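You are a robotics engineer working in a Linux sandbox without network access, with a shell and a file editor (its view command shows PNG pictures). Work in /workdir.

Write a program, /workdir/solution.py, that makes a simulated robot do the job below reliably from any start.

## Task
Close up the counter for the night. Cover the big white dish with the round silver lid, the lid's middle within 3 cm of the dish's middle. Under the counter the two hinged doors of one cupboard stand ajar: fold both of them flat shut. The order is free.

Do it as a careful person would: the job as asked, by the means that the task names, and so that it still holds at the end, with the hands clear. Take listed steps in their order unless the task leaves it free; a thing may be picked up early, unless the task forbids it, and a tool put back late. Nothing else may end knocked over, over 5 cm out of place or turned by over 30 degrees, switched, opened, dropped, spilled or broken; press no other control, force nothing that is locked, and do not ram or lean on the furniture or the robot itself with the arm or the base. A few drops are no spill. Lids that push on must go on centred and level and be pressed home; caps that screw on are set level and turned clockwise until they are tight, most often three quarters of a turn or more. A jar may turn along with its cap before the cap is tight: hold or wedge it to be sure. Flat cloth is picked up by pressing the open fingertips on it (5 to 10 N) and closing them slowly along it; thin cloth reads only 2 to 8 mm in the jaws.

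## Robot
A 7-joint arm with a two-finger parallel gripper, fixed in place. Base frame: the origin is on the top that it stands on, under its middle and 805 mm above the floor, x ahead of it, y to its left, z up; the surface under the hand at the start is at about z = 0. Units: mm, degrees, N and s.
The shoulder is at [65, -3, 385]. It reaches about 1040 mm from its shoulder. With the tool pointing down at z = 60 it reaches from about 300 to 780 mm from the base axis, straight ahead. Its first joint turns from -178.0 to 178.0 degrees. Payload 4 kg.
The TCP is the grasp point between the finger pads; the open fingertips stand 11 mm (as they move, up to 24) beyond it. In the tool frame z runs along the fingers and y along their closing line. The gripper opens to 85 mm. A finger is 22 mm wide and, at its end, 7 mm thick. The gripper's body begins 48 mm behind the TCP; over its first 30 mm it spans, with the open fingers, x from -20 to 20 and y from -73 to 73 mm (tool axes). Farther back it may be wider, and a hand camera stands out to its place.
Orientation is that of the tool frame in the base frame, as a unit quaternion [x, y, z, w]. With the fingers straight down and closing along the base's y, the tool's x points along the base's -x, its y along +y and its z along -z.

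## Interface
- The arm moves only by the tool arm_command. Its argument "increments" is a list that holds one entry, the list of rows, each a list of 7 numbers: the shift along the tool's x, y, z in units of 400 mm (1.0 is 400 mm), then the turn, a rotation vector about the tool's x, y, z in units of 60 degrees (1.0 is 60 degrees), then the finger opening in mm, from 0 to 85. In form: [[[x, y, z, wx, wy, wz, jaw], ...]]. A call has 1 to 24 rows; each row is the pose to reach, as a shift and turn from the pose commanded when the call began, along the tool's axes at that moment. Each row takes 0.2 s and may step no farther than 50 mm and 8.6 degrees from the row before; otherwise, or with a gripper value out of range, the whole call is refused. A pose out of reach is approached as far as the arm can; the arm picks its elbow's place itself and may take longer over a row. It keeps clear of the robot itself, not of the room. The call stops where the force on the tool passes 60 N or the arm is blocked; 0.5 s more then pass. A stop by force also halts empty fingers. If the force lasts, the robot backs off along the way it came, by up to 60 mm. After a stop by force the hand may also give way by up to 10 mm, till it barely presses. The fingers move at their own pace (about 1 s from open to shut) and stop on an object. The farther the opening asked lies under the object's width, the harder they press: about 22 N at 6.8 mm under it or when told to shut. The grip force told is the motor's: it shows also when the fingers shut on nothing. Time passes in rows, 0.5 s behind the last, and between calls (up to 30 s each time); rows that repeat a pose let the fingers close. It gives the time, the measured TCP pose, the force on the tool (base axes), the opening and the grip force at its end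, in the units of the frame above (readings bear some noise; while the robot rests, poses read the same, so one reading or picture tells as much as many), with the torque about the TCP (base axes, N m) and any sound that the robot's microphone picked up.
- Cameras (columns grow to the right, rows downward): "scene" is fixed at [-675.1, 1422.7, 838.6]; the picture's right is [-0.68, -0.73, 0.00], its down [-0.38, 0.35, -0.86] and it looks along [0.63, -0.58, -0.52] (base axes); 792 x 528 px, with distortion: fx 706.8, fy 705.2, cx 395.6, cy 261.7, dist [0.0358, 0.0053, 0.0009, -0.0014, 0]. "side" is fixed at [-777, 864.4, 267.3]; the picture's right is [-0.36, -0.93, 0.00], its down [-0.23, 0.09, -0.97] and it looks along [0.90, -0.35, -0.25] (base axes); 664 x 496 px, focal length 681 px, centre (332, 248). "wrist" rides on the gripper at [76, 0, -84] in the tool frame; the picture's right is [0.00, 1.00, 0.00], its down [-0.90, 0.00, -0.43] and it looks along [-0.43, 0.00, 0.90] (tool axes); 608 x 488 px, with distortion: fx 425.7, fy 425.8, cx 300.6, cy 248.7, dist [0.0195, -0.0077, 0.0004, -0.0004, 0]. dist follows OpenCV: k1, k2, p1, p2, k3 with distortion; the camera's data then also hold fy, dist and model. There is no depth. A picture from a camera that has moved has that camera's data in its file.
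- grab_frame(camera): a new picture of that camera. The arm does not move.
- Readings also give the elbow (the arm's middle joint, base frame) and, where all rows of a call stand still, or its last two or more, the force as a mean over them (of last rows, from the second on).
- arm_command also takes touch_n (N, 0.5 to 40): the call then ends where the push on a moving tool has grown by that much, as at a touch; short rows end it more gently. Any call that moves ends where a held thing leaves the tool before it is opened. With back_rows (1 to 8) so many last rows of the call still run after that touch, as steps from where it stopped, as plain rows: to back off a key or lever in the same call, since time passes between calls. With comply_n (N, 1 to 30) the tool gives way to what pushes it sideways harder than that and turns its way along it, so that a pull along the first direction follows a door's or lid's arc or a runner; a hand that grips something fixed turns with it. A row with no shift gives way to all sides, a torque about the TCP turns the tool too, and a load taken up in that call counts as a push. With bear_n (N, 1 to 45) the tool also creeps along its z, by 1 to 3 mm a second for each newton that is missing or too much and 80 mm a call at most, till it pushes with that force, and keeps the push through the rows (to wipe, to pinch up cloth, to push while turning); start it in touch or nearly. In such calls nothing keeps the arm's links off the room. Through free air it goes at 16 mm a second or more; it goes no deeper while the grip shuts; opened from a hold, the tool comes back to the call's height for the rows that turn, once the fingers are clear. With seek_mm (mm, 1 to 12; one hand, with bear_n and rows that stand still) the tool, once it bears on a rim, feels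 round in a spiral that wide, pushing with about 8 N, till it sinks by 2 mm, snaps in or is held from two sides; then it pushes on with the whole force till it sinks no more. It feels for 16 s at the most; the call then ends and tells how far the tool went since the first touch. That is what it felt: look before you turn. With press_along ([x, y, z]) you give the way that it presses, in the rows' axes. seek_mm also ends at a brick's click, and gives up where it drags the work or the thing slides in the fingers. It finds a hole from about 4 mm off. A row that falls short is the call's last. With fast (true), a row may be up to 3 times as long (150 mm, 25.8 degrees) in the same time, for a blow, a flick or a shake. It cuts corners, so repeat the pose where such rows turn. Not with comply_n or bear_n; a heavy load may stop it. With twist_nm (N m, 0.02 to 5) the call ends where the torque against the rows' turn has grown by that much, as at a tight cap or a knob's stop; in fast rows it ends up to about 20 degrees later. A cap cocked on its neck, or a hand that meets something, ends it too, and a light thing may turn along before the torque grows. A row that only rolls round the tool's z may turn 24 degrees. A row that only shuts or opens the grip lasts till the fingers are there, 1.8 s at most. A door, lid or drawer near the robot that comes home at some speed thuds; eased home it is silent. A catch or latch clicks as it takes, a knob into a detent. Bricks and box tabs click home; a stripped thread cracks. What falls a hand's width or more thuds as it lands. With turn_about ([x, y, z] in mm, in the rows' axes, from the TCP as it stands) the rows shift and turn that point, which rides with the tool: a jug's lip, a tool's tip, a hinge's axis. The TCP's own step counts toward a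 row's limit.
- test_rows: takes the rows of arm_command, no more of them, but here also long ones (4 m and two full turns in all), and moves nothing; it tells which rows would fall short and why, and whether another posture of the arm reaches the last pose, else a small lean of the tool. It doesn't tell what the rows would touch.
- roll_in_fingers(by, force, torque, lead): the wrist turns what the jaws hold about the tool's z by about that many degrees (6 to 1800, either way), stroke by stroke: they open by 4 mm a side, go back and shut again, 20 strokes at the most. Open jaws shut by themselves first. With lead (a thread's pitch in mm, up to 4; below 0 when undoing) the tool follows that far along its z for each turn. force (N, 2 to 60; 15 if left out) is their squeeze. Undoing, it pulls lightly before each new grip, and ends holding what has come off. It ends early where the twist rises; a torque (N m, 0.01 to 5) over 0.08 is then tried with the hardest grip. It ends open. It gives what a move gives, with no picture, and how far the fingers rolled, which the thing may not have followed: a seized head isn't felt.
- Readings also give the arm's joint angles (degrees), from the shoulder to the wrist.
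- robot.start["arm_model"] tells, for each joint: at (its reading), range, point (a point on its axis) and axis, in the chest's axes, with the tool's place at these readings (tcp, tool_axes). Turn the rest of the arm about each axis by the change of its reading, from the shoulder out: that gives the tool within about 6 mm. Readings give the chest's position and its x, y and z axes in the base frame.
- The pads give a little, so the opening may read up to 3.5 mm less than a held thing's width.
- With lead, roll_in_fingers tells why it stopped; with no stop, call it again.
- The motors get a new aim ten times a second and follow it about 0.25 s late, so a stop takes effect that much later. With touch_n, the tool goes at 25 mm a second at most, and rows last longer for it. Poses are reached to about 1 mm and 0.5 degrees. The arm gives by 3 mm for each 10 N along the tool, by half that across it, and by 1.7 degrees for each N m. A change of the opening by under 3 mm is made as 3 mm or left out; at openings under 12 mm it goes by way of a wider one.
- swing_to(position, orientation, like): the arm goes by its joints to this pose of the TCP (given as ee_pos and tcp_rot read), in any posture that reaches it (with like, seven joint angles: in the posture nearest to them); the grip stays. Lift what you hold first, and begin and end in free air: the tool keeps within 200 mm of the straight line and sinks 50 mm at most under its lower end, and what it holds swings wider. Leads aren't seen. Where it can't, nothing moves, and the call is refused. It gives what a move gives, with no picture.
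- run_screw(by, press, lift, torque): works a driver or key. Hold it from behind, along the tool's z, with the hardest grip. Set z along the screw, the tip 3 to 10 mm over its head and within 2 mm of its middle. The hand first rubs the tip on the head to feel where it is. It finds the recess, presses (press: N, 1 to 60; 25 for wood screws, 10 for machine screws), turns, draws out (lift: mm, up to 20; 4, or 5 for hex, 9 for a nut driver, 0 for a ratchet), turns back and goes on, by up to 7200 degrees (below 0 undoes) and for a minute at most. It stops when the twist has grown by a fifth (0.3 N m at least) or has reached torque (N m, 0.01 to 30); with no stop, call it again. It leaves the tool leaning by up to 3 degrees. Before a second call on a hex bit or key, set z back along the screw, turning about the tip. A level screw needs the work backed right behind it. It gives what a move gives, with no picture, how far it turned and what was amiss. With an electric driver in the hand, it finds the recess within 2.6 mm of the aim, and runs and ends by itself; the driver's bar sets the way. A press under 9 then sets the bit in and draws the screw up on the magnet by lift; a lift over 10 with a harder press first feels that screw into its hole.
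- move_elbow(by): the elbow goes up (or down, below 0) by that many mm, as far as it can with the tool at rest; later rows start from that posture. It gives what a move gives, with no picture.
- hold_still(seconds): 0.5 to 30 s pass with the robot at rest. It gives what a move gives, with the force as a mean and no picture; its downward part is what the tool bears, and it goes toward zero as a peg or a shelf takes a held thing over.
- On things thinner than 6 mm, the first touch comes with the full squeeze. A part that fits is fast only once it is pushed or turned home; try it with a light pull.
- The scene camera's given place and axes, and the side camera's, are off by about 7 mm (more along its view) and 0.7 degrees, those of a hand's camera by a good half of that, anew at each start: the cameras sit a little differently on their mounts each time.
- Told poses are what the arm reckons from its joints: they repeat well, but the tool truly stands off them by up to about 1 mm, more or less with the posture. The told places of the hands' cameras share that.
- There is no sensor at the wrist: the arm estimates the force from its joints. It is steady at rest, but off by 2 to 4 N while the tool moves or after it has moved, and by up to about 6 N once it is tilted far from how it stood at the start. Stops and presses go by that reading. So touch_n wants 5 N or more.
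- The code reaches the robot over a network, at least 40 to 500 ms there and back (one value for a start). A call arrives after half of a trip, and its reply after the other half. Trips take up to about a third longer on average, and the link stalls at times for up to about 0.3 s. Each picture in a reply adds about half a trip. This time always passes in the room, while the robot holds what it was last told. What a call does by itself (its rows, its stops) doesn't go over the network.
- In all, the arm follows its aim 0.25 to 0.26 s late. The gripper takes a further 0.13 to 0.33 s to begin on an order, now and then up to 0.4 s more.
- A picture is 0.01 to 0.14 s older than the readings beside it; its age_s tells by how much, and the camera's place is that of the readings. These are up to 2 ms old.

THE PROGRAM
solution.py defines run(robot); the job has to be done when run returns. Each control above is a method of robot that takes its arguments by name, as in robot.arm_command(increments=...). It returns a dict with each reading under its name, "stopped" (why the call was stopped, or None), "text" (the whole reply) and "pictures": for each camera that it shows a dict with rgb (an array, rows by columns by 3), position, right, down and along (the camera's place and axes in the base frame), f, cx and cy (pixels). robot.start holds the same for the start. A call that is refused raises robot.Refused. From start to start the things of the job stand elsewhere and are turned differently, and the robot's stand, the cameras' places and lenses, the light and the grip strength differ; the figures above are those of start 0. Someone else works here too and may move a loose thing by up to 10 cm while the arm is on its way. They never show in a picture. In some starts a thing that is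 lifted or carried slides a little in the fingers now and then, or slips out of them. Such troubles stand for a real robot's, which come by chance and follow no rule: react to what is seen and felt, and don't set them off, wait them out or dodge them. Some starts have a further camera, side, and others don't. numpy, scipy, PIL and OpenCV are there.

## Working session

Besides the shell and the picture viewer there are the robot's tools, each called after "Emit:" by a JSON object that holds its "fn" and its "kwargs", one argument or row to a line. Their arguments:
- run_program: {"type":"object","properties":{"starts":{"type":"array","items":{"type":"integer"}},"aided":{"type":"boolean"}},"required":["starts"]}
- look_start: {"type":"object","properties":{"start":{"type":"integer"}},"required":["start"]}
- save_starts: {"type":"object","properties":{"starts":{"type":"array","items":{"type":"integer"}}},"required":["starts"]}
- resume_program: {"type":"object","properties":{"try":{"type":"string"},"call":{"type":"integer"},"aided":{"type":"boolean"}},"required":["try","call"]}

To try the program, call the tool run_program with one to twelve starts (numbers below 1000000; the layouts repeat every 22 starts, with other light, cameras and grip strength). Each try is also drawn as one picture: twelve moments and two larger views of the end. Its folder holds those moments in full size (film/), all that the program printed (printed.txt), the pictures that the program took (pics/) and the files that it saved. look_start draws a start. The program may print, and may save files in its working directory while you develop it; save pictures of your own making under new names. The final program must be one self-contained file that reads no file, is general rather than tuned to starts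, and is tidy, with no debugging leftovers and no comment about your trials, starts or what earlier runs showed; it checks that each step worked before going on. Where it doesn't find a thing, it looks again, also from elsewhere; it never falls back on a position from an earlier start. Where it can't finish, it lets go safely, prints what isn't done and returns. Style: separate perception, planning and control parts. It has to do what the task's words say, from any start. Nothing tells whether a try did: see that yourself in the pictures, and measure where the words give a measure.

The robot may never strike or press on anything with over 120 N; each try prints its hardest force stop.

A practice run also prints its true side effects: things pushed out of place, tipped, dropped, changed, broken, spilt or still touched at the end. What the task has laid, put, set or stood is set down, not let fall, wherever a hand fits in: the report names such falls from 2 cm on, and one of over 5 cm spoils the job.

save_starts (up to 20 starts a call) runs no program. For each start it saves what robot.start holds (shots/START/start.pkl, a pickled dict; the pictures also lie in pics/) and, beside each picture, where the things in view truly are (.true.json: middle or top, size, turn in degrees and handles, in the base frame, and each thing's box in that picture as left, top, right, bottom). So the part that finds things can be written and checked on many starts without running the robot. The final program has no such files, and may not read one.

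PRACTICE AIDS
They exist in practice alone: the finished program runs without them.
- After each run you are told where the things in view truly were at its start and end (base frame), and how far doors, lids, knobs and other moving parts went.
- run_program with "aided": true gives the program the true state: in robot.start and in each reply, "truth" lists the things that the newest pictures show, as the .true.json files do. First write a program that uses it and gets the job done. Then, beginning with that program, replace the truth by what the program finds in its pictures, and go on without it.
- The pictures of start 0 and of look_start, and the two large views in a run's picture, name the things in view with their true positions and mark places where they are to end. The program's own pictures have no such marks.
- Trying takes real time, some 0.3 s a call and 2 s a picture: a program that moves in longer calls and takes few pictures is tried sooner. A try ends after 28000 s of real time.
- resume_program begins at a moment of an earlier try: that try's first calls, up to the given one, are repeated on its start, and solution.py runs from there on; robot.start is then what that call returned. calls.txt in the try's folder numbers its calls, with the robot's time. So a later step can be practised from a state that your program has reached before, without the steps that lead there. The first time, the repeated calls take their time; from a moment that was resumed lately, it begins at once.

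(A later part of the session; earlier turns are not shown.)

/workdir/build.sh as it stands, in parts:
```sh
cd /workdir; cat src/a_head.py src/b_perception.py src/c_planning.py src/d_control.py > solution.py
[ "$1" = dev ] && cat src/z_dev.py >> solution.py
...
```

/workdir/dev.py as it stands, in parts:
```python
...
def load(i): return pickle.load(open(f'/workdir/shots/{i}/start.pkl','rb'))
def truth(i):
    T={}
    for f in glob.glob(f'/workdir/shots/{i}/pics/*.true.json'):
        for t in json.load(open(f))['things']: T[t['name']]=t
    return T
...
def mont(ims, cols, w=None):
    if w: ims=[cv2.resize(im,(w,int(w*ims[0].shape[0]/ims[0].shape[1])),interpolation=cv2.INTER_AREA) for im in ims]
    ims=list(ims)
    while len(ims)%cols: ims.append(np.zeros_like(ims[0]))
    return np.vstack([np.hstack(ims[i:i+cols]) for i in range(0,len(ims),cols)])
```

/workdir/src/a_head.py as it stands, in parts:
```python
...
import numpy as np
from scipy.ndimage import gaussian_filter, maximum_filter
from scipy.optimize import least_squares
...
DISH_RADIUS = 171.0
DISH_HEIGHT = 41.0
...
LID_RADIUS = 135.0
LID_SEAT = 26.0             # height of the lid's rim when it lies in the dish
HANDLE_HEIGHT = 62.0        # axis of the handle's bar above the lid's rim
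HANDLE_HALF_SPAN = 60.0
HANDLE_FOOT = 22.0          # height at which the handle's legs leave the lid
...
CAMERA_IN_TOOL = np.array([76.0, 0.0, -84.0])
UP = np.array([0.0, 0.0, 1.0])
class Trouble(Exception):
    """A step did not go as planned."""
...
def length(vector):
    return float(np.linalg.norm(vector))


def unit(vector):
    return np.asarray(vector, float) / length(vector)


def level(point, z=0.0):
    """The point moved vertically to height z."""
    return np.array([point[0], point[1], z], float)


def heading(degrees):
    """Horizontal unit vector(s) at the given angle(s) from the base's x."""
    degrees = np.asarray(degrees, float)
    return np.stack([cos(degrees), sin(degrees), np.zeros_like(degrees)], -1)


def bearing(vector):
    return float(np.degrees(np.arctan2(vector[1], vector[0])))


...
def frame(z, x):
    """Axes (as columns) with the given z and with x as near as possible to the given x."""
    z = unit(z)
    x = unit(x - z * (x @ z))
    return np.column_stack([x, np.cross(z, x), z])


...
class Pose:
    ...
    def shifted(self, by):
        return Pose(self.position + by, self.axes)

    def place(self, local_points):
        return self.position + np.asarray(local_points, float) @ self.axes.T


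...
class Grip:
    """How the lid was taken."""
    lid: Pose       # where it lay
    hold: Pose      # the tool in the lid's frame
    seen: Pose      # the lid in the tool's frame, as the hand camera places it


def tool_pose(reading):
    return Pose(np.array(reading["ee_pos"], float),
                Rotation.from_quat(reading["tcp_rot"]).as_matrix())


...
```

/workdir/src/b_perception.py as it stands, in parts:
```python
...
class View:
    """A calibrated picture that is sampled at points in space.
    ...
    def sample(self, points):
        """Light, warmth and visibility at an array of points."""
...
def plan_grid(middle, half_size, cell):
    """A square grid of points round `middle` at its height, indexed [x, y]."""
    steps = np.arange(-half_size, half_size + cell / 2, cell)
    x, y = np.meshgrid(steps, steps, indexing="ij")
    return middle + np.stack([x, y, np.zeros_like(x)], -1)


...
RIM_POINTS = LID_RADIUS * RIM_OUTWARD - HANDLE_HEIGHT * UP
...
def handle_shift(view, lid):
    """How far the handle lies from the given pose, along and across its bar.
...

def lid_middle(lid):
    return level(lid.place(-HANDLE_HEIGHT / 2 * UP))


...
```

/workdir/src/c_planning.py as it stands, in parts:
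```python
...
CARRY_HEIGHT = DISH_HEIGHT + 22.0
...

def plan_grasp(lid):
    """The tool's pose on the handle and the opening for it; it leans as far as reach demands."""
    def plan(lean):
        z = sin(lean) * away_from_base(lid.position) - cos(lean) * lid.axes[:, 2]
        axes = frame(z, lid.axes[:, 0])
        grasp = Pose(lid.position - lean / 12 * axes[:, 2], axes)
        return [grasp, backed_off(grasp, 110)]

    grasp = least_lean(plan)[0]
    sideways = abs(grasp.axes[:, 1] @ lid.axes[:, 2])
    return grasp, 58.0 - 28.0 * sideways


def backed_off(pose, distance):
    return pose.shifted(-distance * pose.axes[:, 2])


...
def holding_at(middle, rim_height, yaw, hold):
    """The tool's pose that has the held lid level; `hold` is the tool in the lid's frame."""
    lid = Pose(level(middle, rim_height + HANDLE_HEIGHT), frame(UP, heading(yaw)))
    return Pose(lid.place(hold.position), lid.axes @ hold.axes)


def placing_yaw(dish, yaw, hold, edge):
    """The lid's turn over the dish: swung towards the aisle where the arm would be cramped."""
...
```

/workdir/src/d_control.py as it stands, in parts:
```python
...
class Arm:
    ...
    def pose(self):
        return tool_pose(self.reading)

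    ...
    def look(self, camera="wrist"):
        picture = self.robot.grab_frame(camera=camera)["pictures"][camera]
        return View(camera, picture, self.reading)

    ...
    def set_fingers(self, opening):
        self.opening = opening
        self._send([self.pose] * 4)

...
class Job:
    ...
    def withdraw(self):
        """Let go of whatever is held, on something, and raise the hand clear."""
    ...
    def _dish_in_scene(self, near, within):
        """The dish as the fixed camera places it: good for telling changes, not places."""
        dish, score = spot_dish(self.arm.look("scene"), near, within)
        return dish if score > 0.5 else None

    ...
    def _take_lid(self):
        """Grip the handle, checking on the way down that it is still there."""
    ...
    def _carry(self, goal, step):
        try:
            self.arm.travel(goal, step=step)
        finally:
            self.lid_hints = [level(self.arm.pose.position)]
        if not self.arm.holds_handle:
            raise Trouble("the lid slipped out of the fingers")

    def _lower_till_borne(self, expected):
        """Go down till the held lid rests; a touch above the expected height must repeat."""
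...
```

```bash
cd /workdir; cat src/d_control.py
```

```text
# ----------------------------------------------------------------- control

ROWS_PER_CALL = 24
WIDE_OPEN = 85.0
HELD_GAP = (8.0, 22.0)      # the opening with the handle between the pads
PLACED_WITHIN = 15.0        # half of what the task allows


class Arm:
    """The robot's controls in terms of poses in the base frame."""

    def __init__(self, robot):
        self.robot = robot
        self.reading = robot.start
        self.opening = WIDE_OPEN
        self.heard_click = False

    @property
    def pose(self):
        return tool_pose(self.reading)

    @property
    def holds_handle(self):
        return self.opening == 0 and HELD_GAP[0] < self.reading["finger_gap"] < HELD_GAP[1]

    @property
    def wound_up(self):
        """Whether the wrist is straight, bent back or twisted, so that straight moves may jam."""
        joints = self.reading["joint angles"]
        return joints[5] < 5 or max(abs(joints[2]), abs(joints[4])) > 65

    def look_from(self, pose):
        """Bring the empty hand to a pose high above the counter and take a picture."""
        if self.wound_up:
            self.rise_to(210.0)
            self.swing(pose)
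        self.travel(pose, opening=WIDE_OPEN)
        return self.look()

    def look(self, camera="wrist"):
        picture = self.robot.grab_frame(camera=camera)["pictures"][camera]
        return View(camera, picture, self.reading)

    def travel(self, *waypoints, step=30.0, opening=None):
        """Move through free air."""
        if opening is not None:
            self.opening = opening
        goal = waypoints[-1]
        stopped = self._follow(waypoints, step)
        if not stopped and length(goal.position - self.pose.position) > 3:
            stopped = self._follow([goal], step)
        if stopped:
            raise Trouble(f"a move was stopped ({stopped})")
        if length(goal.position - self.pose.position) > 10:
            raise Trouble("a move fell short")

    def rise_to(self, height):
        if self.pose.position[2] < height - 10:
            self.travel(Pose(level(self.pose.position, height), self.pose.axes))

    def feel(self, *waypoints, force, step):
        """Move slowly till the tool meets `force`; tells whether it did."""
        return bool(self._follow(waypoints, step, touch_n=force))

    def set_fingers(self, opening):
        self.opening = opening
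        self._send([self.pose] * 4)

    def swing(self, pose):
        """Go to a pose by the joints, ending with the elbow up and the wrist unwound."""
        like = [bearing(pose.position - SHOULDER), 5, 0, 120, 0, 55, wrist_roll(pose)]
        self._call(self.robot.swing_to, position=pose.position.tolist(), like=like,
                   orientation=Rotation.from_matrix(pose.axes).as_quat().tolist())
        if self.reading["stopped"]:
            raise Trouble(f"a swing was stopped ({self.reading['stopped']})")

    def _follow(self, waypoints, step, **options):
        poses = interpolate(self.pose, waypoints, step, turn=6.0)
        while poses:
            batch, poses = poses[:ROWS_PER_CALL], poses[ROWS_PER_CALL:]
            self._send(batch, **options)
            if self.reading["stopped"]:
                return self.reading["stopped"]
            if poses and length(batch[-1].position - self.pose.position) > 8:
                poses = interpolate(self.pose, poses, step + 1, turn=6.5)
            if "out of reach" in self.reading["text"]:
                break
        return None

    def _send(self, poses, **options):
        rows = []
        for pose in poses:
            local = relative(pose, self.pose)
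            spin = Rotation.from_matrix(local.axes).as_rotvec(degrees=True)
            rows.append([*(local.position / 400).tolist(), *(spin / 60).tolist(), float(self.opening)])
        self._call(self.robot.arm_command, increments=[rows], **options)

    def _call(self, control, **arguments):
        try:
            self.reading = control(**arguments)
        except self.robot.Refused as refusal:
            raise Trouble(f"a move was refused ({refusal})") from refusal
        self.heard_click |= "click" in str(self.reading.get("heard", ""))


class Job:
    """The steps of the task, each checked and tried again where it did not work."""

    def __init__(self, robot):
        self.arm = Arm(robot)
        self.edge = None
        self.dish = None
        self.lid_hints = []
        self.doors = []
        self.door_home = [False, False]

    # Getting one's bearings

    def survey(self):
        """Find dish and counter roughly, and bring the hand to the counter's edge."""
        arm = self.arm
        arm.travel(tucked(arm.pose.position, arm.pose.position[2], arm.pose.axes))
        dish = None
        for view in self._overviews():
            spot, score = spot_dish(view)
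            dish = spot if score > 0.6 else dish
            edge, score = (None, 0.0) if dish is None else spot_edge(view, dish)
            if score > 0.55:
                break
        else:
            raise Trouble("the dish and the counter's edge were not found")
        self.dish, self.edge = dish, edge
        arm.swing(tucked(edge.nearest(dish), 280.0, frame(-UP, edge.out)))
        return True

    def _overviews(self):
        """Wide views: of the fixed cameras, then again and from the hand as the arm turns."""
        arm = self.arm
        start = arm.robot.start
        fixed = [camera for camera in start["pictures"] if camera != "wrist"]
        for camera in sorted(fixed):
            yield View(camera, start["pictures"][camera], start)
        for direction in (0, 40, 80, -40):
            arm.swing(plan_overview(direction))
            for camera in sorted(fixed) + ["wrist"]:
                yield arm.look(camera)

    def withdraw(self):
        """Let go of whatever is held, on something, and raise the hand clear."""
        arm = self.arm
        if arm.holds_handle:
            self._lower_till_borne(HANDLE_HEIGHT)
            arm.set_fingers(45.0)
        if self.edge is not None and arm.pose.position[2] < 0:
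            retreat = max(0, 110 - self.edge.beyond(arm.pose.position))
            arm.travel(arm.pose.shifted(retreat * self.edge.out))
        elif arm.pose.position[2] < 150:
            if arm.opening == 0:
                arm.set_fingers(30.0)
            arm.travel(backed_off(arm.pose, 60), step=15)
        arm.rise_to(180.0)

    def attempt(self, step, *arguments, times):
        """Repeat a step till it reports that its part of the task is done."""
        for _ in range(times):
            try:
                if step(*arguments):
                    return True
            except Trouble as trouble:
                print(f"{step.__name__.strip('_')}: {trouble}")
                try:
                    self.withdraw()
                except Trouble as second:
                    print(f"withdrawing: {second}")
        return False

    # The doors

    def shut_doors(self):
        """Push each door that is not yet home, then look whether one still stands out."""
        if not self.doors:
            self.doors = self._find_doors()
        for k, door in enumerate(self.doors):
            if not self.door_home[k]:
                self.door_home[k] = self.attempt(self._push_shut, door, times=1)
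        for seen in self._doors_seen_above(self.doors[0].shut_end):
            for k, door in enumerate(self.doors):
                if length(seen.hinge - door.hinge) < 50:
                    door.angle, self.door_home[k] = seen.angle, False
        return all(self.door_home)

    def _doors_seen_above(self, point):
        view = self.arm.look_from(plan_edge_look(point, self.edge))
        self.edge = measure_edge(view, self.dish, self.edge, 40.0) or self.edge
        return find_doors(view, self.edge)

    def _find_doors(self):
        """Look down past the counter's edge, at one place after another within reach."""
        ahead = ahead_along(self.edge, self.dish)
        for distance in (540.0, 330.0, 750.0):
            view = self.arm.look_from(plan_edge_look(SHOULDER + distance * ahead, self.edge))
            edge = measure_edge(view, self.dish, self.edge, 140.0)
            if edge is None:
                continue
            self.edge = edge
            doors = find_doors(view, edge) or self._doors_seen_above(view.position)
            if doors:
                doors = self._doors_seen_above(np.mean([door.shut_end for door in doors], axis=0))
            if doors:
                return pair_of(doors)
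        raise Trouble("no door was seen ajar")

    def _push_shut(self, door):
        """Swing a door to with the shut fingers and press it till its catch has clicked."""
        arm, edge = self.arm, self.edge
        front, *swing = plan_push(door, edge)
        arm.travel(front.shifted(170 * UP), front.shifted(75 * UP), opening=0.0)
        if arm.feel(front, force=15, step=8):
            raise Trouble("the hand met something in front of the door")
        arm.heard_click = False
        arm.feel(*swing, force=20, step=6)
        for force in (12, 26, 40):
            arm.feel(arm.pose.shifted(-(40 + force) * edge.out), force=force, step=2)
            if arm.heard_click:
                break
        stand_off = edge.beyond(arm.pose.place(SHUT_FINGERTIP)) + OVERHANG
        home = arm.heard_click or stand_off < 8
        arm.travel(swing[-1].shifted(15 * edge.out), front, front.shifted(170 * UP))
        return home

    # The lid

    def cover_dish(self):
        """Lay the lid on the dish and look whether it lies centred and level there."""
        self._lid_by_dish()
        dish_in_scene = self._dish_in_scene(self.dish, 200.0)
        self._put_lid(self._take_lid(), dish_in_scene)
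        lid = self._lid_by_dish()
        if lid is None:
            raise Trouble("the lid is not seen on the dish")
        offset, tilt = length(lid_middle(lid) - self.dish), lid_tilt(lid)
        print(f"The lid lies {offset:.0f} mm from the dish's middle, tilted by {tilt:.0f} degrees.")
        return offset < PLACED_WITHIN and tilt < 6

    def _lid_by_dish(self):
        """Measure the dish afresh; gives the lid if the same view shows it."""
        view = self._find_dish()
        lid = measure_lid(view, self.dish)
        if lid is not None:
            self.lid_hints = [lid_middle(lid)]
        return lid

    def _find_dish(self):
        for place in self._dish_places():
            for _ in range(3):
                view = self.arm.look_from(plan_look(place, self.edge))
                rough, score = spot_dish(view, place, 250.0)
                dish = measure_dish(view, rough)
                if dish is not None and length(dish - place) < 50:
                    self.dish = dish
                    return view
                if score < 0.3:
                    break
                place = rough
        raise Trouble("the dish was not found")

    def _dish_places(self):
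        yield self.dish
        dish, score = spot_dish(self.arm.look("scene"))
        if score > 0.4:
            yield dish
        yield from self._counter_places()

    def _counter_places(self):
        """Places from which to search the counter within reach."""
        ahead = ahead_along(self.edge, self.dish)
        for distance in (750.0, 550.0, 350.0):
            yield self.edge.nearest(SHOULDER) + distance * ahead - 200 * self.edge.out

    def _dish_in_scene(self, near, within):
        """The dish as the fixed camera places it: good for telling changes, not places."""
        dish, score = spot_dish(self.arm.look("scene"), near, within)
        return dish if score > 0.5 else None

    def _find_lid(self):
        """The lid's pose as the hand camera sees it, and as it must rest."""
        for place in self._lid_places():
            for _ in range(3):
                view = self.arm.look_from(plan_look(place, self.edge))
                lid = measure_lid(view, place)
                if lid is None:
                    break
                centred = length(lid_middle(lid) - place) < 60
                place = lid_middle(lid)
                if centred:
                    self.lid_hints = [place]
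                    lid = facing_hand(lid, self.edge)
                    return lid, settle(lid, self.dish, view.position)
        raise Trouble("the lid was not found")

    def _lid_places(self):
        yield from self.lid_hints
        lid, score = spot_lid(self.arm.look("scene"))
        if score > 0.5 and length(level(lid - SHOULDER)) > TUCK_RADIUS and self.edge.beyond(lid) < 0:
            yield lid
        yield from self._counter_places()

    def _take_lid(self):
        """Grip the handle, checking on the way down that it is still there."""
        arm = self.arm
        seen, lid = self._find_lid()
        grasp, opening = plan_grasp(lid)
        arm.travel(backed_off(grasp, 110), opening=opening)
        for distance in (45, 0):
            goal = backed_off(grasp, distance)
            arm.feel(goal, force=9, step=8)
            if length(goal.position - arm.pose.position) > 8:
                raise Trouble("the fingers met something on the way to the handle")
            shift = handle_shift(arm.look(), seen)
            if shift is None or abs(shift[0]) > 14 or abs(shift[1]) > 10:
                raise Trouble("the handle is no longer where it was seen")
        arm.set_fingers(0.0)
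        if not arm.holds_handle:
            raise Trouble("the fingers did not close on the handle")
        seen = seen.shifted(shift[0] * seen.axes[:, 0])
        return Grip(lid, relative(arm.pose, lid), relative(seen, arm.pose))

    def _put_lid(self, grip, dish_in_scene):
        """Carry the held lid, low and level, over the dish and set it down."""
        arm, dish, lid, hold = self.arm, self.dish, grip.lid, grip.hold
        yaw = bearing(lid.axes[:, 0])
        self._carry(holding_at(lid.position, CARRY_HEIGHT, yaw, hold), step=8)
        yaw = placing_yaw(dish, yaw, hold, self.edge)
        for _ in range(3):
            self._carry(holding_at(dish, CARRY_HEIGHT, yaw, hold), step=16)
            now = self._dish_in_scene(dish_in_scene, 130.0) if dish_in_scene is not None else None
            if now is None or length(now - dish_in_scene) < 25:
                break
            dish, dish_in_scene = dish + now - dish_in_scene, now
            self.dish = dish
        tool = arm.pose
        in_hand = Pose(tool.place(grip.seen.position), tool.axes @ grip.seen.axes)
        slid = handle_shift(arm.look(), in_hand)
        if slid is not None and abs(slid[0]) > 5:
            self._carry(tool.shifted(-slid[0] * heading(yaw)), step=8)
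        self.lid_hints = [dish]
        self._lower_till_borne(holding_at(dish, LID_SEAT, yaw, hold).position[2])
        if not arm.holds_handle:
            raise Trouble("the lid slipped out of the fingers")
        arm.set_fingers(45.0)
        self.withdraw()

    def _carry(self, goal, step):
        try:
            self.arm.travel(goal, step=step)
        finally:
            self.lid_hints = [level(self.arm.pose.position)]
        if not self.arm.holds_handle:
            raise Trouble("the lid slipped out of the fingers")

    def _lower_till_borne(self, expected):
        """Go down till the held lid rests; a touch above the expected height must repeat."""
        arm = self.arm
        below = Pose(level(arm.pose.position, expected - 20), arm.pose.axes)
        for _ in range(4):
            before = arm.pose.position[2]
            touched = arm.feel(below, force=7, step=2.5)
            height = arm.pose.position[2]
            if not (touched and arm.holds_handle) or height < expected + 4 or before - height < 2.5:
                return


def run(robot):
    job = Job(robot)
    oriented = job.attempt(job.survey, times=2)
    doors_shut = oriented and job.attempt(job.shut_doors, times=3)
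    dish_covered = oriented and job.attempt(job.cover_dish, times=8)
    print("The doors are shut." if doors_shut else "Not done: the doors are not both shut.")
    print("The dish is covered." if dish_covered else "Not done: the lid is not centred on the dish.")
```

```bash
cd /workdir; cat src/z_fault.py src/z_dev.py; cat digest.py; cat dev.py; ls runs | tail -30; ls runs/018_start7712 runs/018_start7712/pics; cat runs/018_start7712/calls.txt; cat runs/018_start7712/printed.txt
```

```text
import os, re
_SCEN={12:('lid',100,0),34:('lid',70,-70),0:('lid',100,0),2:('lid',0,-100),5:('lid',-55,80),3:('lid',0,100),
       6:('miss',90,0),7:('miss',-60,0),8:('miss',0,80),10:('miss',0,-70),9:('drop',.35,0),13:('drop',.6,0),14:('drop',.8,0),1:('dish',60,-70),4:('dish',-30,80),
       22:('lid',80,-50),15:('miss',40,0),16:('drop',.2,0)}
def run(robot):
    key=json_key(robot)
    kind,a,b=_SCEN[key]
    print('scenario',key,kind,a,b)
    job=Job(robot); arm=job.arm
    job.attempt(job.survey,times=2); job._find_doors()
    off=a*ahead_along(job.edge,job.dish)+b*job.edge.out
    def setup():
        job._lid_by_dish(); sc=job._dish_in_scene(job.dish,200.); grip=job._take_lid(); yaw=bearing(grip.lid.axes[:,0]); true=job.dish.copy()
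        if kind=='lid':
            job._carry(holding_at(grip.lid.position,15,yaw,grip.hold),step=8)
            goal=holding_at(grip.lid.position+off,15,yaw,grip.hold)
            lean=0
            while span(goal)>722:
                lean+=1
                if lean>40: break
                goal=holding_at(grip.lid.position+off*(1-lean/40),15,yaw,grip.hold)
            print('moved share',1-lean/40)
            job._carry(goal,step=8)
            job._lower_till_borne(goal.position[2]-15); arm.set_fingers(45.); job.withdraw(); job.lid_hints=[level(grip.lid.position)]
        elif kind=='miss':
            job.dish=true+off; job._put_lid(grip,None); job.dish=true
        elif kind=='dish':
            job.dish=true+off; job._put_lid(grip,sc+off); l=job._lid_by_dish(); print('after dish move',length(lid_middle(l)-job.dish)); return 'done'
        elif kind=='drop':
            job._carry(holding_at(grip.lid.position,CARRY_HEIGHT,yaw,grip.hold),step=8)
            job._carry(holding_at(grip.lid.position+a*(true-level(grip.lid.position)),CARRY_HEIGHT,yaw,grip.hold),step=16)
            arm.set_fingers(40.); job.withdraw()
        return True
    job.attempt(setup,times=3)
    if kind=='lid' and a>0:
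        for _ in range(3):
            if length(level([t for t in robot.grab_frame(camera='scene')['truth'] if 'lid' in t['name']][0]['centre']))<935: job.attempt(setup,times=3)
    print('SETUP DONE',file=_LOG); print([(t['name'][:8],t['centre']) for t in robot.grab_frame(camera='scene')['truth'] if 'door' not in t['name']][:2])
    if kind!='dish': print('covered',job.attempt(job.cover_dish,times=8))
def json_key(robot):
    p=np.array(robot.start['ee_pos']); return min(_KEYS,key=lambda k:length(np.array(_KEYS[k])-p)+length(np.array(_CAMS[k])-robot.start['pictures']['scene']['position']))
_KEYS={12: [435.0, -32.4, 219.6], 34: [476.5, 319.4, 318.3], 0: [238.7, 377.5, 277.2], 2: [-13.2, 422.7, 302.0], 5: [342.3, -155.8, 303.0], 3: [415.5, -197.5, 246.6], 6: [362.9, 234.3, 287.1], 7: [487.4, 88.9, 299.0], 8: [444.4, 331.3, 227.9], 10: [273.0, -388.6, 235.1], 9: [540.2, 60.2, 290.0], 13: [541.6, 45.8, 232.9], 14: [542.7, -27.7, 278.0], 1: [541.7, -43.0, 306.1], 4: [537.5, 77.6, 242.3], 22: [330.3, 442.2, 253.3], 15: [545.7, -68.9, 262.6], 16: [406.9, 360.2, 268.5]}
_CAMS={12: [180.1, 1160.8, 1164.7], 34: [863.3, 1012.6, 798.9], 0: [-675.1, 1422.7, 838.6], 2: [-423.9, 895.3, 911.6], 5: [-6.4, 1169.4, 1119.9], 3: [1508.0, 1714.7, 1080.1], 6: [491.1, 1258.8, 1141.3], 7: [566.5, 821.5, 483.9], 8: [690.8, 581.6, 747.6], 10: [731.3, 863.8, 1142.2], 9: [428.1, 123.3, 1274.6], 13: [1097.3, 822.0, 849.7], 14: [1117.4, 2006.2, 1372.1], 1: [-236.2, 1449.1, 1450.2], 4: [282.1, 738.7, 555.9], 22: [-601.6, 1786.2, 1394.5], 15: [908.5, 102.0, 1216.1], 16: [623.8, 1243.5, 1195.6]}


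_LOG=open('log.txt','w')
_oc=Arm._call
def _lc(self,control,**a):
    try: _oc(self,control,**a)
    finally:
        l=self.reading
        print(getattr(control,'__name__','?')[:5],a.get('touch_n',''),l['time'],np.round(l['ee_pos']).astype(int).tolist(),'F',np.round(l['force']).astype(int).tolist(),'gap',l['finger_gap'],'q',np.round(l['joint angles']).astype(int).tolist(),'el',np.round(l['elbow']).astype(int).tolist(),(l['stopped'] or '')[:70],l.get('heard',''),'OOR' if 'out of reach' in l['text'] else '',file=_LOG,flush=True)
Arm._call=_lc
_ol=Arm.look; _n=[0]
def _ll(self,camera='wrist'):
    import pickle
    v=_ol(self,camera); pickle.dump(dict(pic=v.picture,last={k:x for k,x in self.reading.items() if k!='pictures'}),open(f'v_{_n[0]:02d}_{camera}.pkl','wb')); print('look',_n[0],camera,file=_LOG); _n[0]+=1; return v
Arm.look=_ll
def _wrap(name,fmt):
    f=globals()[name]
    def g(*a,**k):
        r=f(*a,**k); print('   ',name,None if r is None else fmt(r),file=_LOG,flush=True); return r
    globals()[name]=g
_r=lambda x:np.round(x,1).tolist()
_wrap('spot_dish',lambda r:(_r(r[0]),round(r[1],2))); _wrap('spot_lid',lambda r:(_r(r[0]),round(r[1],2)))
_wrap('measure_dish',_r); _wrap('handle_shift',_r); _wrap('measure_lid',lambda l:(_r(l.position),round(lid_tilt(l),1),round(bearing(l.axes[:,0]))))
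_wrap('measure_edge',lambda e:(round(float(e.point@e.out),1),round(bearing(e.out),1))); _wrap('find_doors',lambda ds:[(_r(d.shut_end),d.width,d.angle) for d in ds])
import sys,re,glob
for d in sorted(glob.glob(f'runs/{sys.argv[1]}_start*'),key=lambda s:int(s.split('start')[1])):
    L=open(d+'/log.txt').read().splitlines()
    ev=[]
    for l in L:
        m=re.match(r'call (\d*) ([\d.]+) \[(.*?)\] F \[(.*?)\] gap ([\d.]+) q \[(.*?)\] el \[(.*?)\](.*)',l)
        if m:
            t,_,p,F,gap,q,el,rest=m.groups(); z=p.split(',')[2].strip()
            f=sum(float(x)**2 for x in F.split(','))**.5
            st='!' if 'stopped' in rest else ''; ck='c' if 'click' in rest else ''; th='T' if 'thud' in rest else ''
            if t in('12','20','26','40'): ev.append(f'{t}{st}{ck}{th}')
            elif t=='7': ev.append(f'set{z}{st}{th}')
            elif st or th or ck or 'OOR' in rest: ev.append(f'<{t} z{z} {rest.strip()[:45]}>')
        elif 'handle_shift' in l: ev.append(l.split('handle_shift')[1].strip().replace(' ',''))
        elif 'find_doors' in l: ev.append('D%d'%l.count('(['))
        elif 'None' in l and 'measure_lid' not in l: ev.append(l.strip())
    print(d.split('start')[1],' '.join(ev))
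import pickle, json, glob, numpy as np, cv2
def load(i): return pickle.load(open(f'/workdir/shots/{i}/start.pkl','rb'))
def truth(i):
    T={}
    for f in glob.glob(f'/workdir/shots/{i}/pics/*.true.json'):
        for t in json.load(open(f))['things']: T[t['name']]=t
    return T
def room(i):
    T=truth(i); a=np.array(T['dish cupboard right door']['pivot']); b=np.array(T['dish cupboard left door']['pivot'])
    u=(b-a)/np.linalg.norm(b-a); v=np.array([-u[1],u[0],0]); o=(a+b)/2; o[2]=0
    return o,u,v
def proj(c,P):
    d=np.asarray(P,float)-c['position']; z=d@c['along']; x=d@c['right']/z; y=d@c['down']/z
    k1,k2,p1,p2,k3=c.get('dist',np.zeros(5)); r2=x*x+y*y; g=1+k1*r2+k2*r2**2+k3*r2**3
    return np.stack([c['cx']+c['f']*(x*g+2*p1*x*y+p2*(r2+2*x*x)), c['cy']+c.get('fy',c['f'])*(y*g+p1*(r2+2*y*y)+2*p2*x*y)],-1)
def ray(c,px):
    x=(px[0]-c['cx'])/c['f']; y=(px[1]-c['cy'])/c.get('fy',c['f'])
    d=c['along']+x*c['right']+y*c['down']; return d/np.linalg.norm(d)
def ortho(c,o,a,b,ra,rb,res=2):
    A,B=np.meshgrid(np.arange(*ra,res),np.arange(*rb,res))
    P=o+A[...,None]*a+B[...,None]*b
    m=proj(c,P).astype(np.float32)
    return cv2.remap(c['rgb'],m[...,0],m[...,1],cv2.INTER_LINEAR)
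def mont(ims, cols, w=None):
    if w: ims=[cv2.resize(im,(w,int(w*ims[0].shape[0]/ims[0].shape[1])),interpolation=cv2.INTER_AREA) for im in ims]
    ims=list(ims)
    while len(ims)%cols: ims.append(np.zeros_like(ims[0]))
    return np.vstack([np.hstack(ims[i:i+cols]) for i in range(0,len(ims),cols)])
012_start34
012_start5
013_start0
013_start12
013_start13
013_start22
013_start34
014_start10
014_start2
014_start3
015_start10
015_start2
015_start3
016_start10
016_start2
016_start3
017_start2
017_start4
018_start11019
018_start1213
018_start12130
018_start220
018_start2312
018_start3303
018_start4413
018_start5507
018_start6615
018_start7712
018_start8821
018_start9924
runs/018_start7712:
calls.txt
film
film.png
pics
printed.txt
solution.py

runs/018_start7712/pics:
000_scene.json
000_scene.png
000_side.json
000_side.png
000_wrist.json
000_wrist.png
005_wrist.json
005_wrist.png
008_wrist.json
008_wrist.png
026_wrist.json
026_wrist.png
028_wrist.json
028_wrist.png
029_scene.json
029_scene.png
030_scene.json
030_scene.png
032_wrist.json
032_wrist.png
036_wrist.json
036_wrist.png
041_wrist.json
041_wrist.png
042_scene.json
042_scene.png
044_wrist.json
044_wrist.png
046_wrist.json
046_wrist.png
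050_wrist.json
050_wrist.png
053_wrist.json
053_wrist.png
058_scene.json
058_scene.png
059_wrist.json
059_wrist.png
070_wrist.json
070_wrist.png
072_wrist.json
072_wrist.png
074_wrist.json
074_wrist.png
075_scene.json
075_scene.png
077_wrist.json
077_wrist.png
081_wrist.json
081_wrist.png
083_wrist.json
083_wrist.png
091_wrist.json
091_wrist.png
092_scene.json
092_scene.png
094_wrist.json
094_wrist.png
098_wrist.json
098_wrist.png
100_wrist.json
100_wrist.png
114_wrist.json
114_wrist.png
115_scene.json
115_scene.png
117_wrist.json
117_wrist.png
118_scene.json
118_scene.png
120_wrist.json
120_wrist.png
123_wrist.json
123_wrist.png
125_wrist.json
125_wrist.png
132_wrist.json
132_wrist.png
133_scene.json
133_scene.png
135_wrist.json
135_wrist.png
138_wrist.json
138_wrist.png
140_wrist.json
140_wrist.png
147_wrist.json
147_wrist.png
148_scene.json
148_scene.png
150_wrist.json
150_wrist.png
153_wrist.json
153_wrist.png
155_wrist.json
155_wrist.png
162_wrist.json
162_wrist.png
163_scene.json
163_scene.png
165_wrist.json
165_wrist.png
168_wrist.json
168_wrist.png
170_wrist.json
170_wrist.png
1 2.0 s arm_command
2 14.7 s swing_to
3 17.5 s arm_command
4 17.5 s grab_frame
5 21.7 s arm_command
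6 21.8 s grab_frame
7 27.8 s arm_command
8 31.4 s arm_command
9 35.6 s arm_command
10 39.7 s arm_command
11 42.9 s arm_command
12 46.1 s arm_command
13 49.7 s arm_command
14 54.2 s arm_command
15 58.1 s arm_command
16 61.4 s arm_command
17 64.2 s arm_command
18 64.2 s grab_frame
19 68.9 s arm_command
20 69.0 s grab_frame
21 69.7 s grab_frame
22 69.8 s grab_frame
23 72.8 s arm_command
24 72.9 s grab_frame
25 75.6 s arm_command
26 78.8 s arm_command
27 78.9 s grab_frame
28 80.5 s arm_command
29 82.0 s arm_command
30 85.2 s arm_command
31 85.2 s grab_frame
32 86.2 s grab_frame
33 88.8 s arm_command
34 88.9 s grab_frame
35 90.9 s arm_command
36 91.0 s grab_frame
37 93.6 s arm_command
38 96.8 s arm_command
39 96.9 s grab_frame
40 99.4 s arm_command
41 99.5 s grab_frame
42 101.9 s arm_command
43 104.1 s arm_command
44 108.5 s arm_command
45 108.5 s grab_frame
46 108.7 s grab_frame
47 111.6 s arm_command
48 113.1 s arm_command
49 114.7 s arm_command
50 116.3 s arm_command
51 118.5 s arm_command
52 119.8 s arm_command
53 120.6 s arm_command
54 122.4 s arm_command
55 122.5 s grab_frame
56 124.5 s arm_command
57 124.6 s grab_frame
58 126.1 s arm_command
59 126.2 s grab_frame
60 127.1 s grab_frame
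61 129.3 s arm_command
62 129.4 s grab_frame
63 132.2 s arm_command
64 135.3 s arm_command
65 135.4 s grab_frame
66 137.9 s arm_command
67 137.9 s grab_frame
68 140.4 s arm_command
69 141.8 s arm_command
70 143.9 s arm_command
71 145.5 s arm_command
72 146.3 s arm_command
73 148.9 s arm_command
74 149.0 s grab_frame
75 149.7 s grab_frame
76 152.0 s arm_command
77 152.1 s grab_frame
78 155.0 s arm_command
79 158.2 s arm_command
80 158.3 s grab_frame
81 160.7 s arm_command
82 160.8 s grab_frame
83 163.3 s arm_command
84 165.4 s arm_command
85 171.4 s arm_command
86 172.8 s arm_command
87 174.0 s arm_command
88 176.8 s arm_command
89 178.2 s arm_command
90 179.0 s arm_command
91 179.8 s arm_command
92 184.5 s swing_to
93 185.8 s arm_command
94 185.8 s grab_frame
95 186.7 s grab_frame
96 188.5 s arm_command
97 188.6 s grab_frame
98 189.3 s grab_frame
99 190.7 s arm_command
100 190.7 s grab_frame
101 193.1 s arm_command
102 196.3 s arm_command
103 196.4 s grab_frame
104 198.8 s arm_command
105 198.9 s grab_frame
106 201.5 s arm_command
107 203.4 s arm_command
108 204.8 s arm_command
109 205.8 s arm_command
110 208.2 s arm_command
111 208.3 s grab_frame
112 209.2 s grab_frame
113 211.2 s arm_command
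114 211.3 s grab_frame
115 213.4 s arm_command
116 216.7 s arm_command
117 216.7 s grab_frame
118 219.2 s arm_command
119 219.2 s grab_frame
120 221.5 s arm_command
121 223.5 s arm_command
122 224.8 s arm_command
123 225.8 s arm_command
124 228.2 s arm_command
125 228.3 s grab_frame
126 229.2 s grab_frame
127 231.3 s arm_command
128 231.4 s grab_frame
129 233.6 s arm_command
130 236.8 s arm_command
131 236.8 s grab_frame
132 239.3 s arm_command
133 239.4 s grab_frame
134 241.6 s arm_command
135 243.6 s arm_command
136 245.2 s arm_command
137 246.2 s arm_command
138 248.8 s arm_command
139 248.8 s grab_frame
140 249.7 s grab_frame
141 251.8 s arm_command
142 251.9 s grab_frame
143 253.9 s arm_command
144 257.1 s arm_command
145 257.2 s grab_frame
146 259.7 s arm_command
147 259.8 s grab_frame
148 262.0 s arm_command
149 264.2 s arm_command
150 265.6 s arm_command
151 266.6 s arm_command
cover_dish: the handle is no longer where it was seen
cover_dish: the lid is not seen on the dish
cover_dish: a move was stopped (stopped in row 5: the held thing left the tool; the commanded pose is now the measured one)
cover_dish: a move was stopped (stopped in row 13: the arm was blocked; the commanded pose is now the measured one)
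cover_dish: the fingers did not close on the handle
cover_dish: the fingers did not close on the handle
cover_dish: the fingers did not close on the handle
cover_dish: the fingers did not close on the handle
The doors are shut.
Not done: the lid is not centred on the dish.
```

View /workdir/runs/018_start7712/film.png

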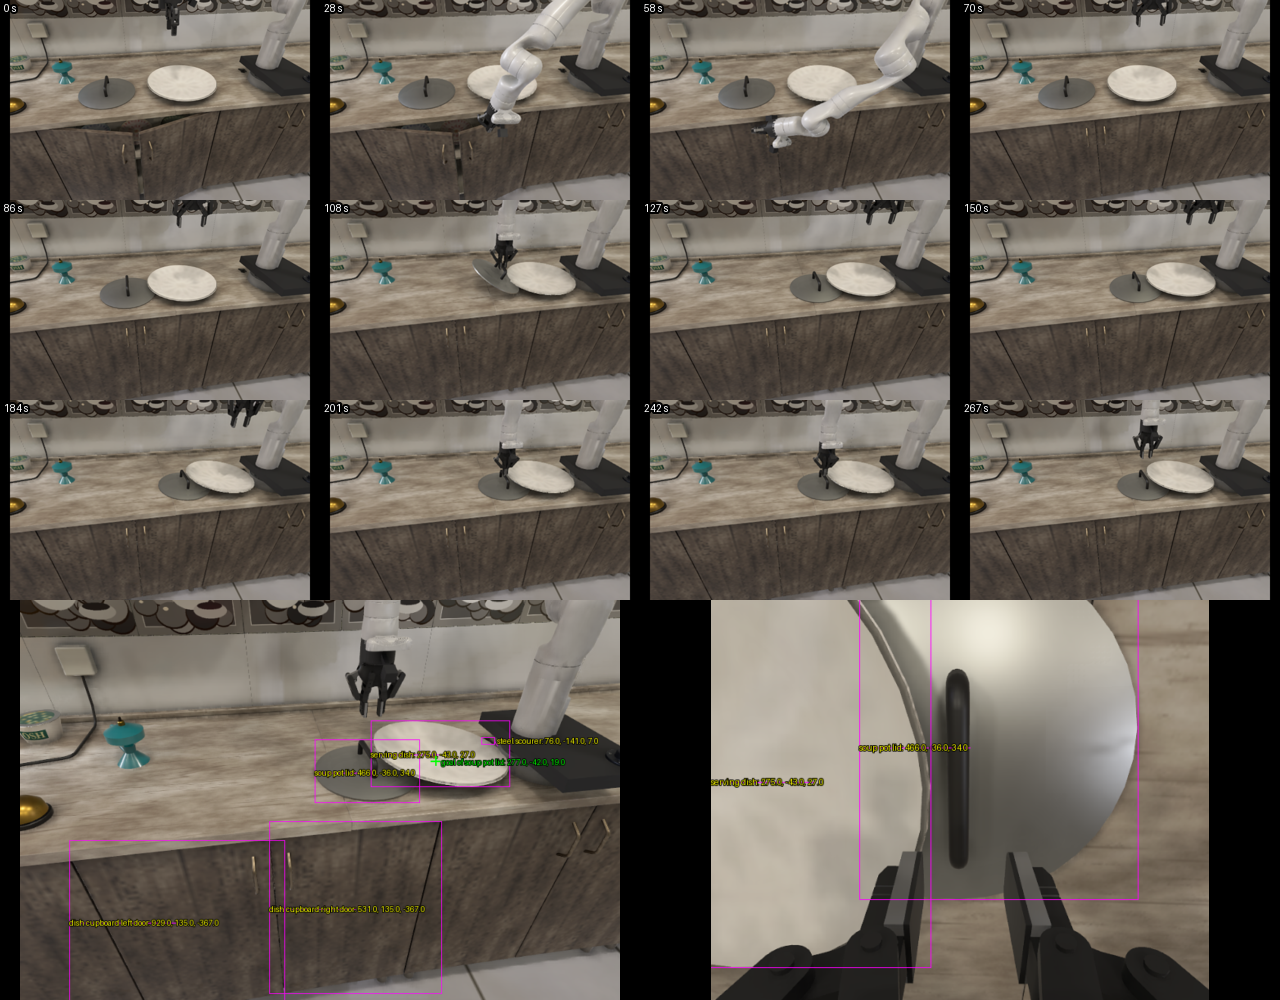

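```bash
cd /workdir; cat > tmp/inhand.py <<'E'
import glob,json,cv2,numpy as np,sys
sys.path.insert(0,'/workdir')
from dev import mont
ims=[]
for d in sorted(glob.glob('runs/018_*')):
    fs=sorted(glob.glob(d+'/pics/*.json'))
    for a,b in zip(fs,fs[1:]):
        if 'scene' in a and 'wrist' in b and int(b.split('/')[-1][:3])-int(a.split('/')[-1][:3])==1:
            j=json.load(open(b))
            if j['position'][2]<260:
                im=cv2.imread(b.replace('json','png')); cv2.putText(im,d[9:]+' '+b[-14:-11],(5,25),0,.8,(0,0,255),2); ims.append(im); print(b,j['position'])
cv2.imwrite('tmp/inhand.png',mont(ims,4,400))
print(j)
E
python3 tmp/inhand.py
```

```text
runs/018_start11019/pics/064_wrist.json [419.2, 56.5, 207.3]
runs/018_start1213/pics/048_wrist.json [421.4, 102.4, 209.5]
runs/018_start12130/pics/061_wrist.json [414.0, 53.9, 209.3]
runs/018_start220/pics/047_wrist.json [277.6, 348.3, 206.6]
runs/018_start2312/pics/044_wrist.json [286.0, 354.3, 205.0]
runs/018_start3303/pics/046_wrist.json [420.4, 95.6, 208.7]
runs/018_start4413/pics/048_wrist.json [419.4, 55.8, 208.6]
runs/018_start5507/pics/046_wrist.json [379.7, 50.9, 209.3]
runs/018_start6615/pics/047_wrist.json [383.7, 51.5, 207.5]
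runs/018_start7712/pics/059_wrist.json [480.4, 50.7, 209.5]
runs/018_start8821/pics/046_wrist.json [305.1, -228.6, 208.8]
runs/018_start9924/pics/077_wrist.json [292.7, 370.2, 208.8]
{'position': [292.7, 370.2, 208.8], 'right': [0.6611, 0.7372, 0.1398], 'down': [0.6342, -0.6486, 0.4208], 'along': [0.4009, -0.1896, -0.8963], 'f': 425.7, 'cx': 300.6, 'cy': 248.7, 'fy': 425.8, 'dist': [0.0195, -0.0077, 0.0004, -0.0004, 0], 'model': 'radial', 'age_s': 0.119}
```

View /workdir/tmp/inhand.png

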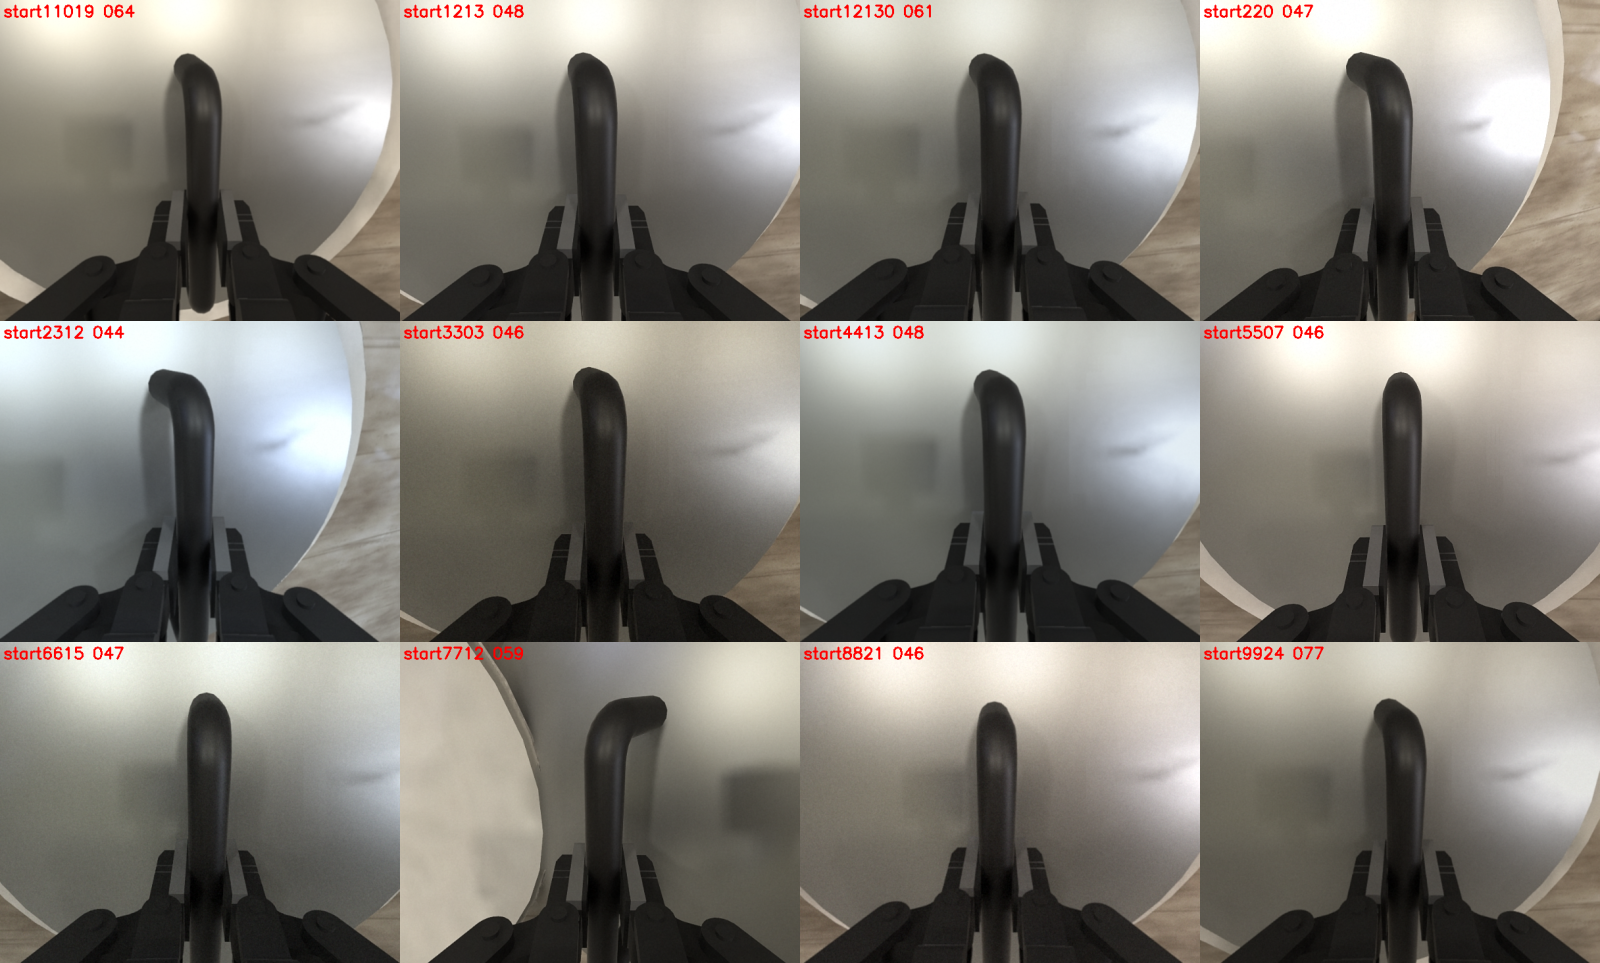

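```bash
cd /workdir; cp -r src src_018; python3 - <<'E'
import re
def sub(path, old, new):
    s=open(path).read(); assert s.count(old)==1,(path,old,s.count(old)); open(path,'w').write(s.replace(old,new))

sub('src/a_head.py','''    seen: Pose      # the lid in the tool's frame, as the hand camera places it
''','''    seen: Pose      # the lid in the tool's frame, as the hand camera places it

    def seen_from(self, tool):
        return Pose(tool.place(self.seen.position), tool.axes @ self.seen.axes)
''')

sub('src/b_perception.py','''def lid_middle(lid):
''','''def handle_swing(view, lid):
    """The held lid's turn about its bar, from how far the handle's +x leg sticks out sideways.

    Only the difference between two views in the same grip is exact enough to use.
    """
    drop = HANDLE_HEIGHT - HANDLE_FOOT
    patch = plan_grid(np.array([HANDLE_HALF_SPAN, 0.0, -drop]), 60.0, 1.0)[45:95]
    light, _, seen = view.sample(lid.place(patch))
    ground = np.median(light[seen]) if seen.any() else 0.0
    darkest = np.where(seen, light, ground).min(axis=0)
    strips, _ = label(darkest <= 0.55 * darkest.min() + 0.45 * ground)
    handle = patch[0, strips == strips[np.argmin(gaussian_filter(darkest, 6.0))], 1]
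    return float(np.degrees((handle[0] + handle[-1]) / drop))


def lid_middle(lid):
''')
sub('src/a_head.py','import gaussian_filter, maximum_filter','import gaussian_filter, label, maximum_filter')

sub('src/c_planning.py','''def plan_grasp(lid):
''','''def plan_slide(lid, dish):
    """The shift that draws the lid out from under the dish's flared rim; zero if it lies clear."""
    apart = lid_middle(lid) - dish
    nearest = min(lid.place(RIM_POINTS), key=lambda point: length(level(point) - dish))
    if length(apart) < DISH_RADIUS or nearest[2] > DISH_HEIGHT - 10:
        return np.zeros(3)
    return unit(apart) * max(0.0, DISH_RADIUS + LID_RADIUS + 15 - length(apart))


def plan_grasp(lid, dish):
''')
sub('src/c_planning.py','''        return [grasp, backed_off(grasp, 110)]
''','''        return [grasp, backed_off(grasp, 110), grasp.shifted(plan_slide(lid, dish))]
''')

sub('src/d_control.py','''        self.dish = None
        self.lid_hints''','''        self.dish = None
        self.dish_in_scene = None
        self.lid_hints''')
sub('src/d_control.py','''        dish_in_scene = self._dish_in_scene(self.dish, 200.0)
        self._put_lid(self._take_lid(), dish_in_scene)
''','''        self.dish_in_scene = self._spot_dish_in_scene(self.dish, 200.0)
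        grip = self._take_lid()
        self._lift_lid(grip)
        self._put_lid(grip)
''')
sub('src/d_control.py','''    def _dish_in_scene(self, near, within):''','''    def _spot_dish_in_scene(self, near, within):''')
sub('src/d_control.py','''        return dish if score > 0.5 else None

''','''        return dish if score > 0.5 else None

    def _dish_moved(self):
        """Whether the fixed camera shows that the dish was moved; its place is then updated."""
        before = self.dish_in_scene
        now = None if before is None else self._spot_dish_in_scene(before, 130.0)
        if now is None or length(now - before) < 25:
            return False
        self.dish, self.dish_in_scene = self.dish + now - before, now
        return True

''')
sub('src/d_control.py','plan_grasp(lid)','plan_grasp(lid, self.dish)')
s=open('src/d_control.py').read()
a=s.index('    def _put_lid'); b=s.index('    def _carry')
s=s[:a]+'''    def _lift_lid(self, grip):
        """Raise the lid clear of the dish's rim and see that it has not swung in the fingers."""
        arm, lid = self.arm, grip.lid
        swing_before = handle_swing(arm.look(), grip.seen_from(arm.pose))
        self._dish_moved()
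        slide = plan_slide(lid, self.dish)
        if slide.any():
            self._carry(arm.pose.shifted(6 * UP), step=3)
            self._carry(arm.pose.shifted(slide), step=6)
        yaw = bearing(lid.axes[:, 0])
        self._carry(holding_at(lid.position + slide, CARRY_HEIGHT, yaw, grip.hold), step=8)
        if abs(handle_swing(arm.look(), grip.seen_from(arm.pose)) - swing_before) > 7:
            raise Trouble("the lid does not hang level")

    def _put_lid(self, grip):
        """Carry the held lid, low and level, over the dish and set it down."""
        arm, hold = self.arm, grip.hold
        yaw = placing_yaw(self.dish, bearing(grip.lid.axes[:, 0]), hold, self.edge)
        for _ in range(3):
            self._carry(holding_at(self.dish, CARRY_HEIGHT, yaw, hold), step=16)
            if not self._dish_moved():
                break
        slid = handle_shift(arm.look(), grip.seen_from(arm.pose))
        if slid is not None and abs(slid[0]) > 5:
            self._carry(arm.pose.shifted(-slid[0] * heading(yaw)), step=8)
        self.lid_hints = [self.dish]
        self._lower_till_borne(holding_at(self.dish, LID_SEAT, yaw, hold).position[2])
        if not arm.holds_handle:
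            raise Trouble("the lid slipped out of the fingers")
        arm.set_fingers(45.0)
        self.withdraw()

'''+s[b:]
open('src/d_control.py','w').write(s)
E
echo "_wrap('handle_swing',_r); _wrap('plan_slide',_r) if 0 else 0" >> src/z_dev.py
bash build.sh
cat > tmp/t_swing.py <<'E'
import glob,json,cv2,numpy as np,sys
sys.path.insert(0,'/workdir')
from solution import *
def view(b,gap):
    j={k:(np.array(v) if isinstance(v,list) else v) for k,v in json.load(open(b)).items()}
    j['rgb']=cv2.imread(b.replace('json','png'))[...,::-1].copy()
    C=np.column_stack([j['right'],j['down'],j['along']]); Ct=np.array([[0,1,0],[-.9,0,-.43],[-.43,0,.9]]).T
    Ct/=np.linalg.norm(Ct,axis=0); R=Rotation.from_matrix(C@Ct.T); p=j['position']-R.apply(CAMERA_IN_TOOL)
    r=dict(ee_pos=p,tcp_rot=R.as_quat(),finger_gap=gap); return View('wrist',j,r),tool_pose(r)
for d in sorted(glob.glob('runs/018_*')):
    fs=sorted(glob.glob(d+'/pics/*.json'))
    for k,(a,b) in enumerate(zip(fs,fs[1:])):
        if 'scene' in a and 'wrist' in b and int(b.split('/')[-1][:3])-int(a.split('/')[-1][:3])==1 and json.load(open(b))['position'][2]<260:
            out=[]
            for f,gap in ((fs[k-1],55),(b,14)):
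                v,t=view(f,gap); lid=Pose(t.position,frame(UP,t.axes[:,0])); out.append(round(handle_swing(v,lid),1))
            print(d,fs[k-1][-14:],out)
E
python3 tmp/t_swing.py
python3 - <<'E'
from dev import *
import glob
ds=[]
for i in range(22):
    try:
        T=truth(i); l=[t for n,t in T.items() if 'pot lid' in n][0]; d=T['serving dish']; ds.append(round(float(np.linalg.norm((np.array(l['centre'])-d['centre'])[:2]))))
    except Exception as e: ds.append(None)
print(ds)
E
```

```text
1143 solution.py
runs/018_start11019 058_wrist.json [-10.0, -17.2]
runs/018_start1213 041_wrist.json [-4.3, -8.6]
runs/018_start12130 053_wrist.json [-12.9, -18.6]
runs/018_start220 041_wrist.json [-37.2, -20.1]
runs/018_start2312 038_wrist.json [-15.8, -22.9]
runs/018_start3303 040_wrist.json [-8.6, -20.1]
runs/018_start4413 041_wrist.json [-15.8, -18.6]
runs/018_start5507 040_wrist.json [0.0, -4.3]
runs/018_start6615 041_wrist.json [1.4, -12.9]
runs/018_start7712 053_wrist.json [-7.2, -32.9]
runs/018_start8821 040_wrist.json [-1.4, -1.4]
runs/018_start9924 071_wrist.json [17.2, -20.1]
[370, 370, 370, 370, 370, 370, 370, 370, 370, 370, 370, 370, 370, 370, 371, 370, 370, 370, 370, 370, 370, 371]
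```

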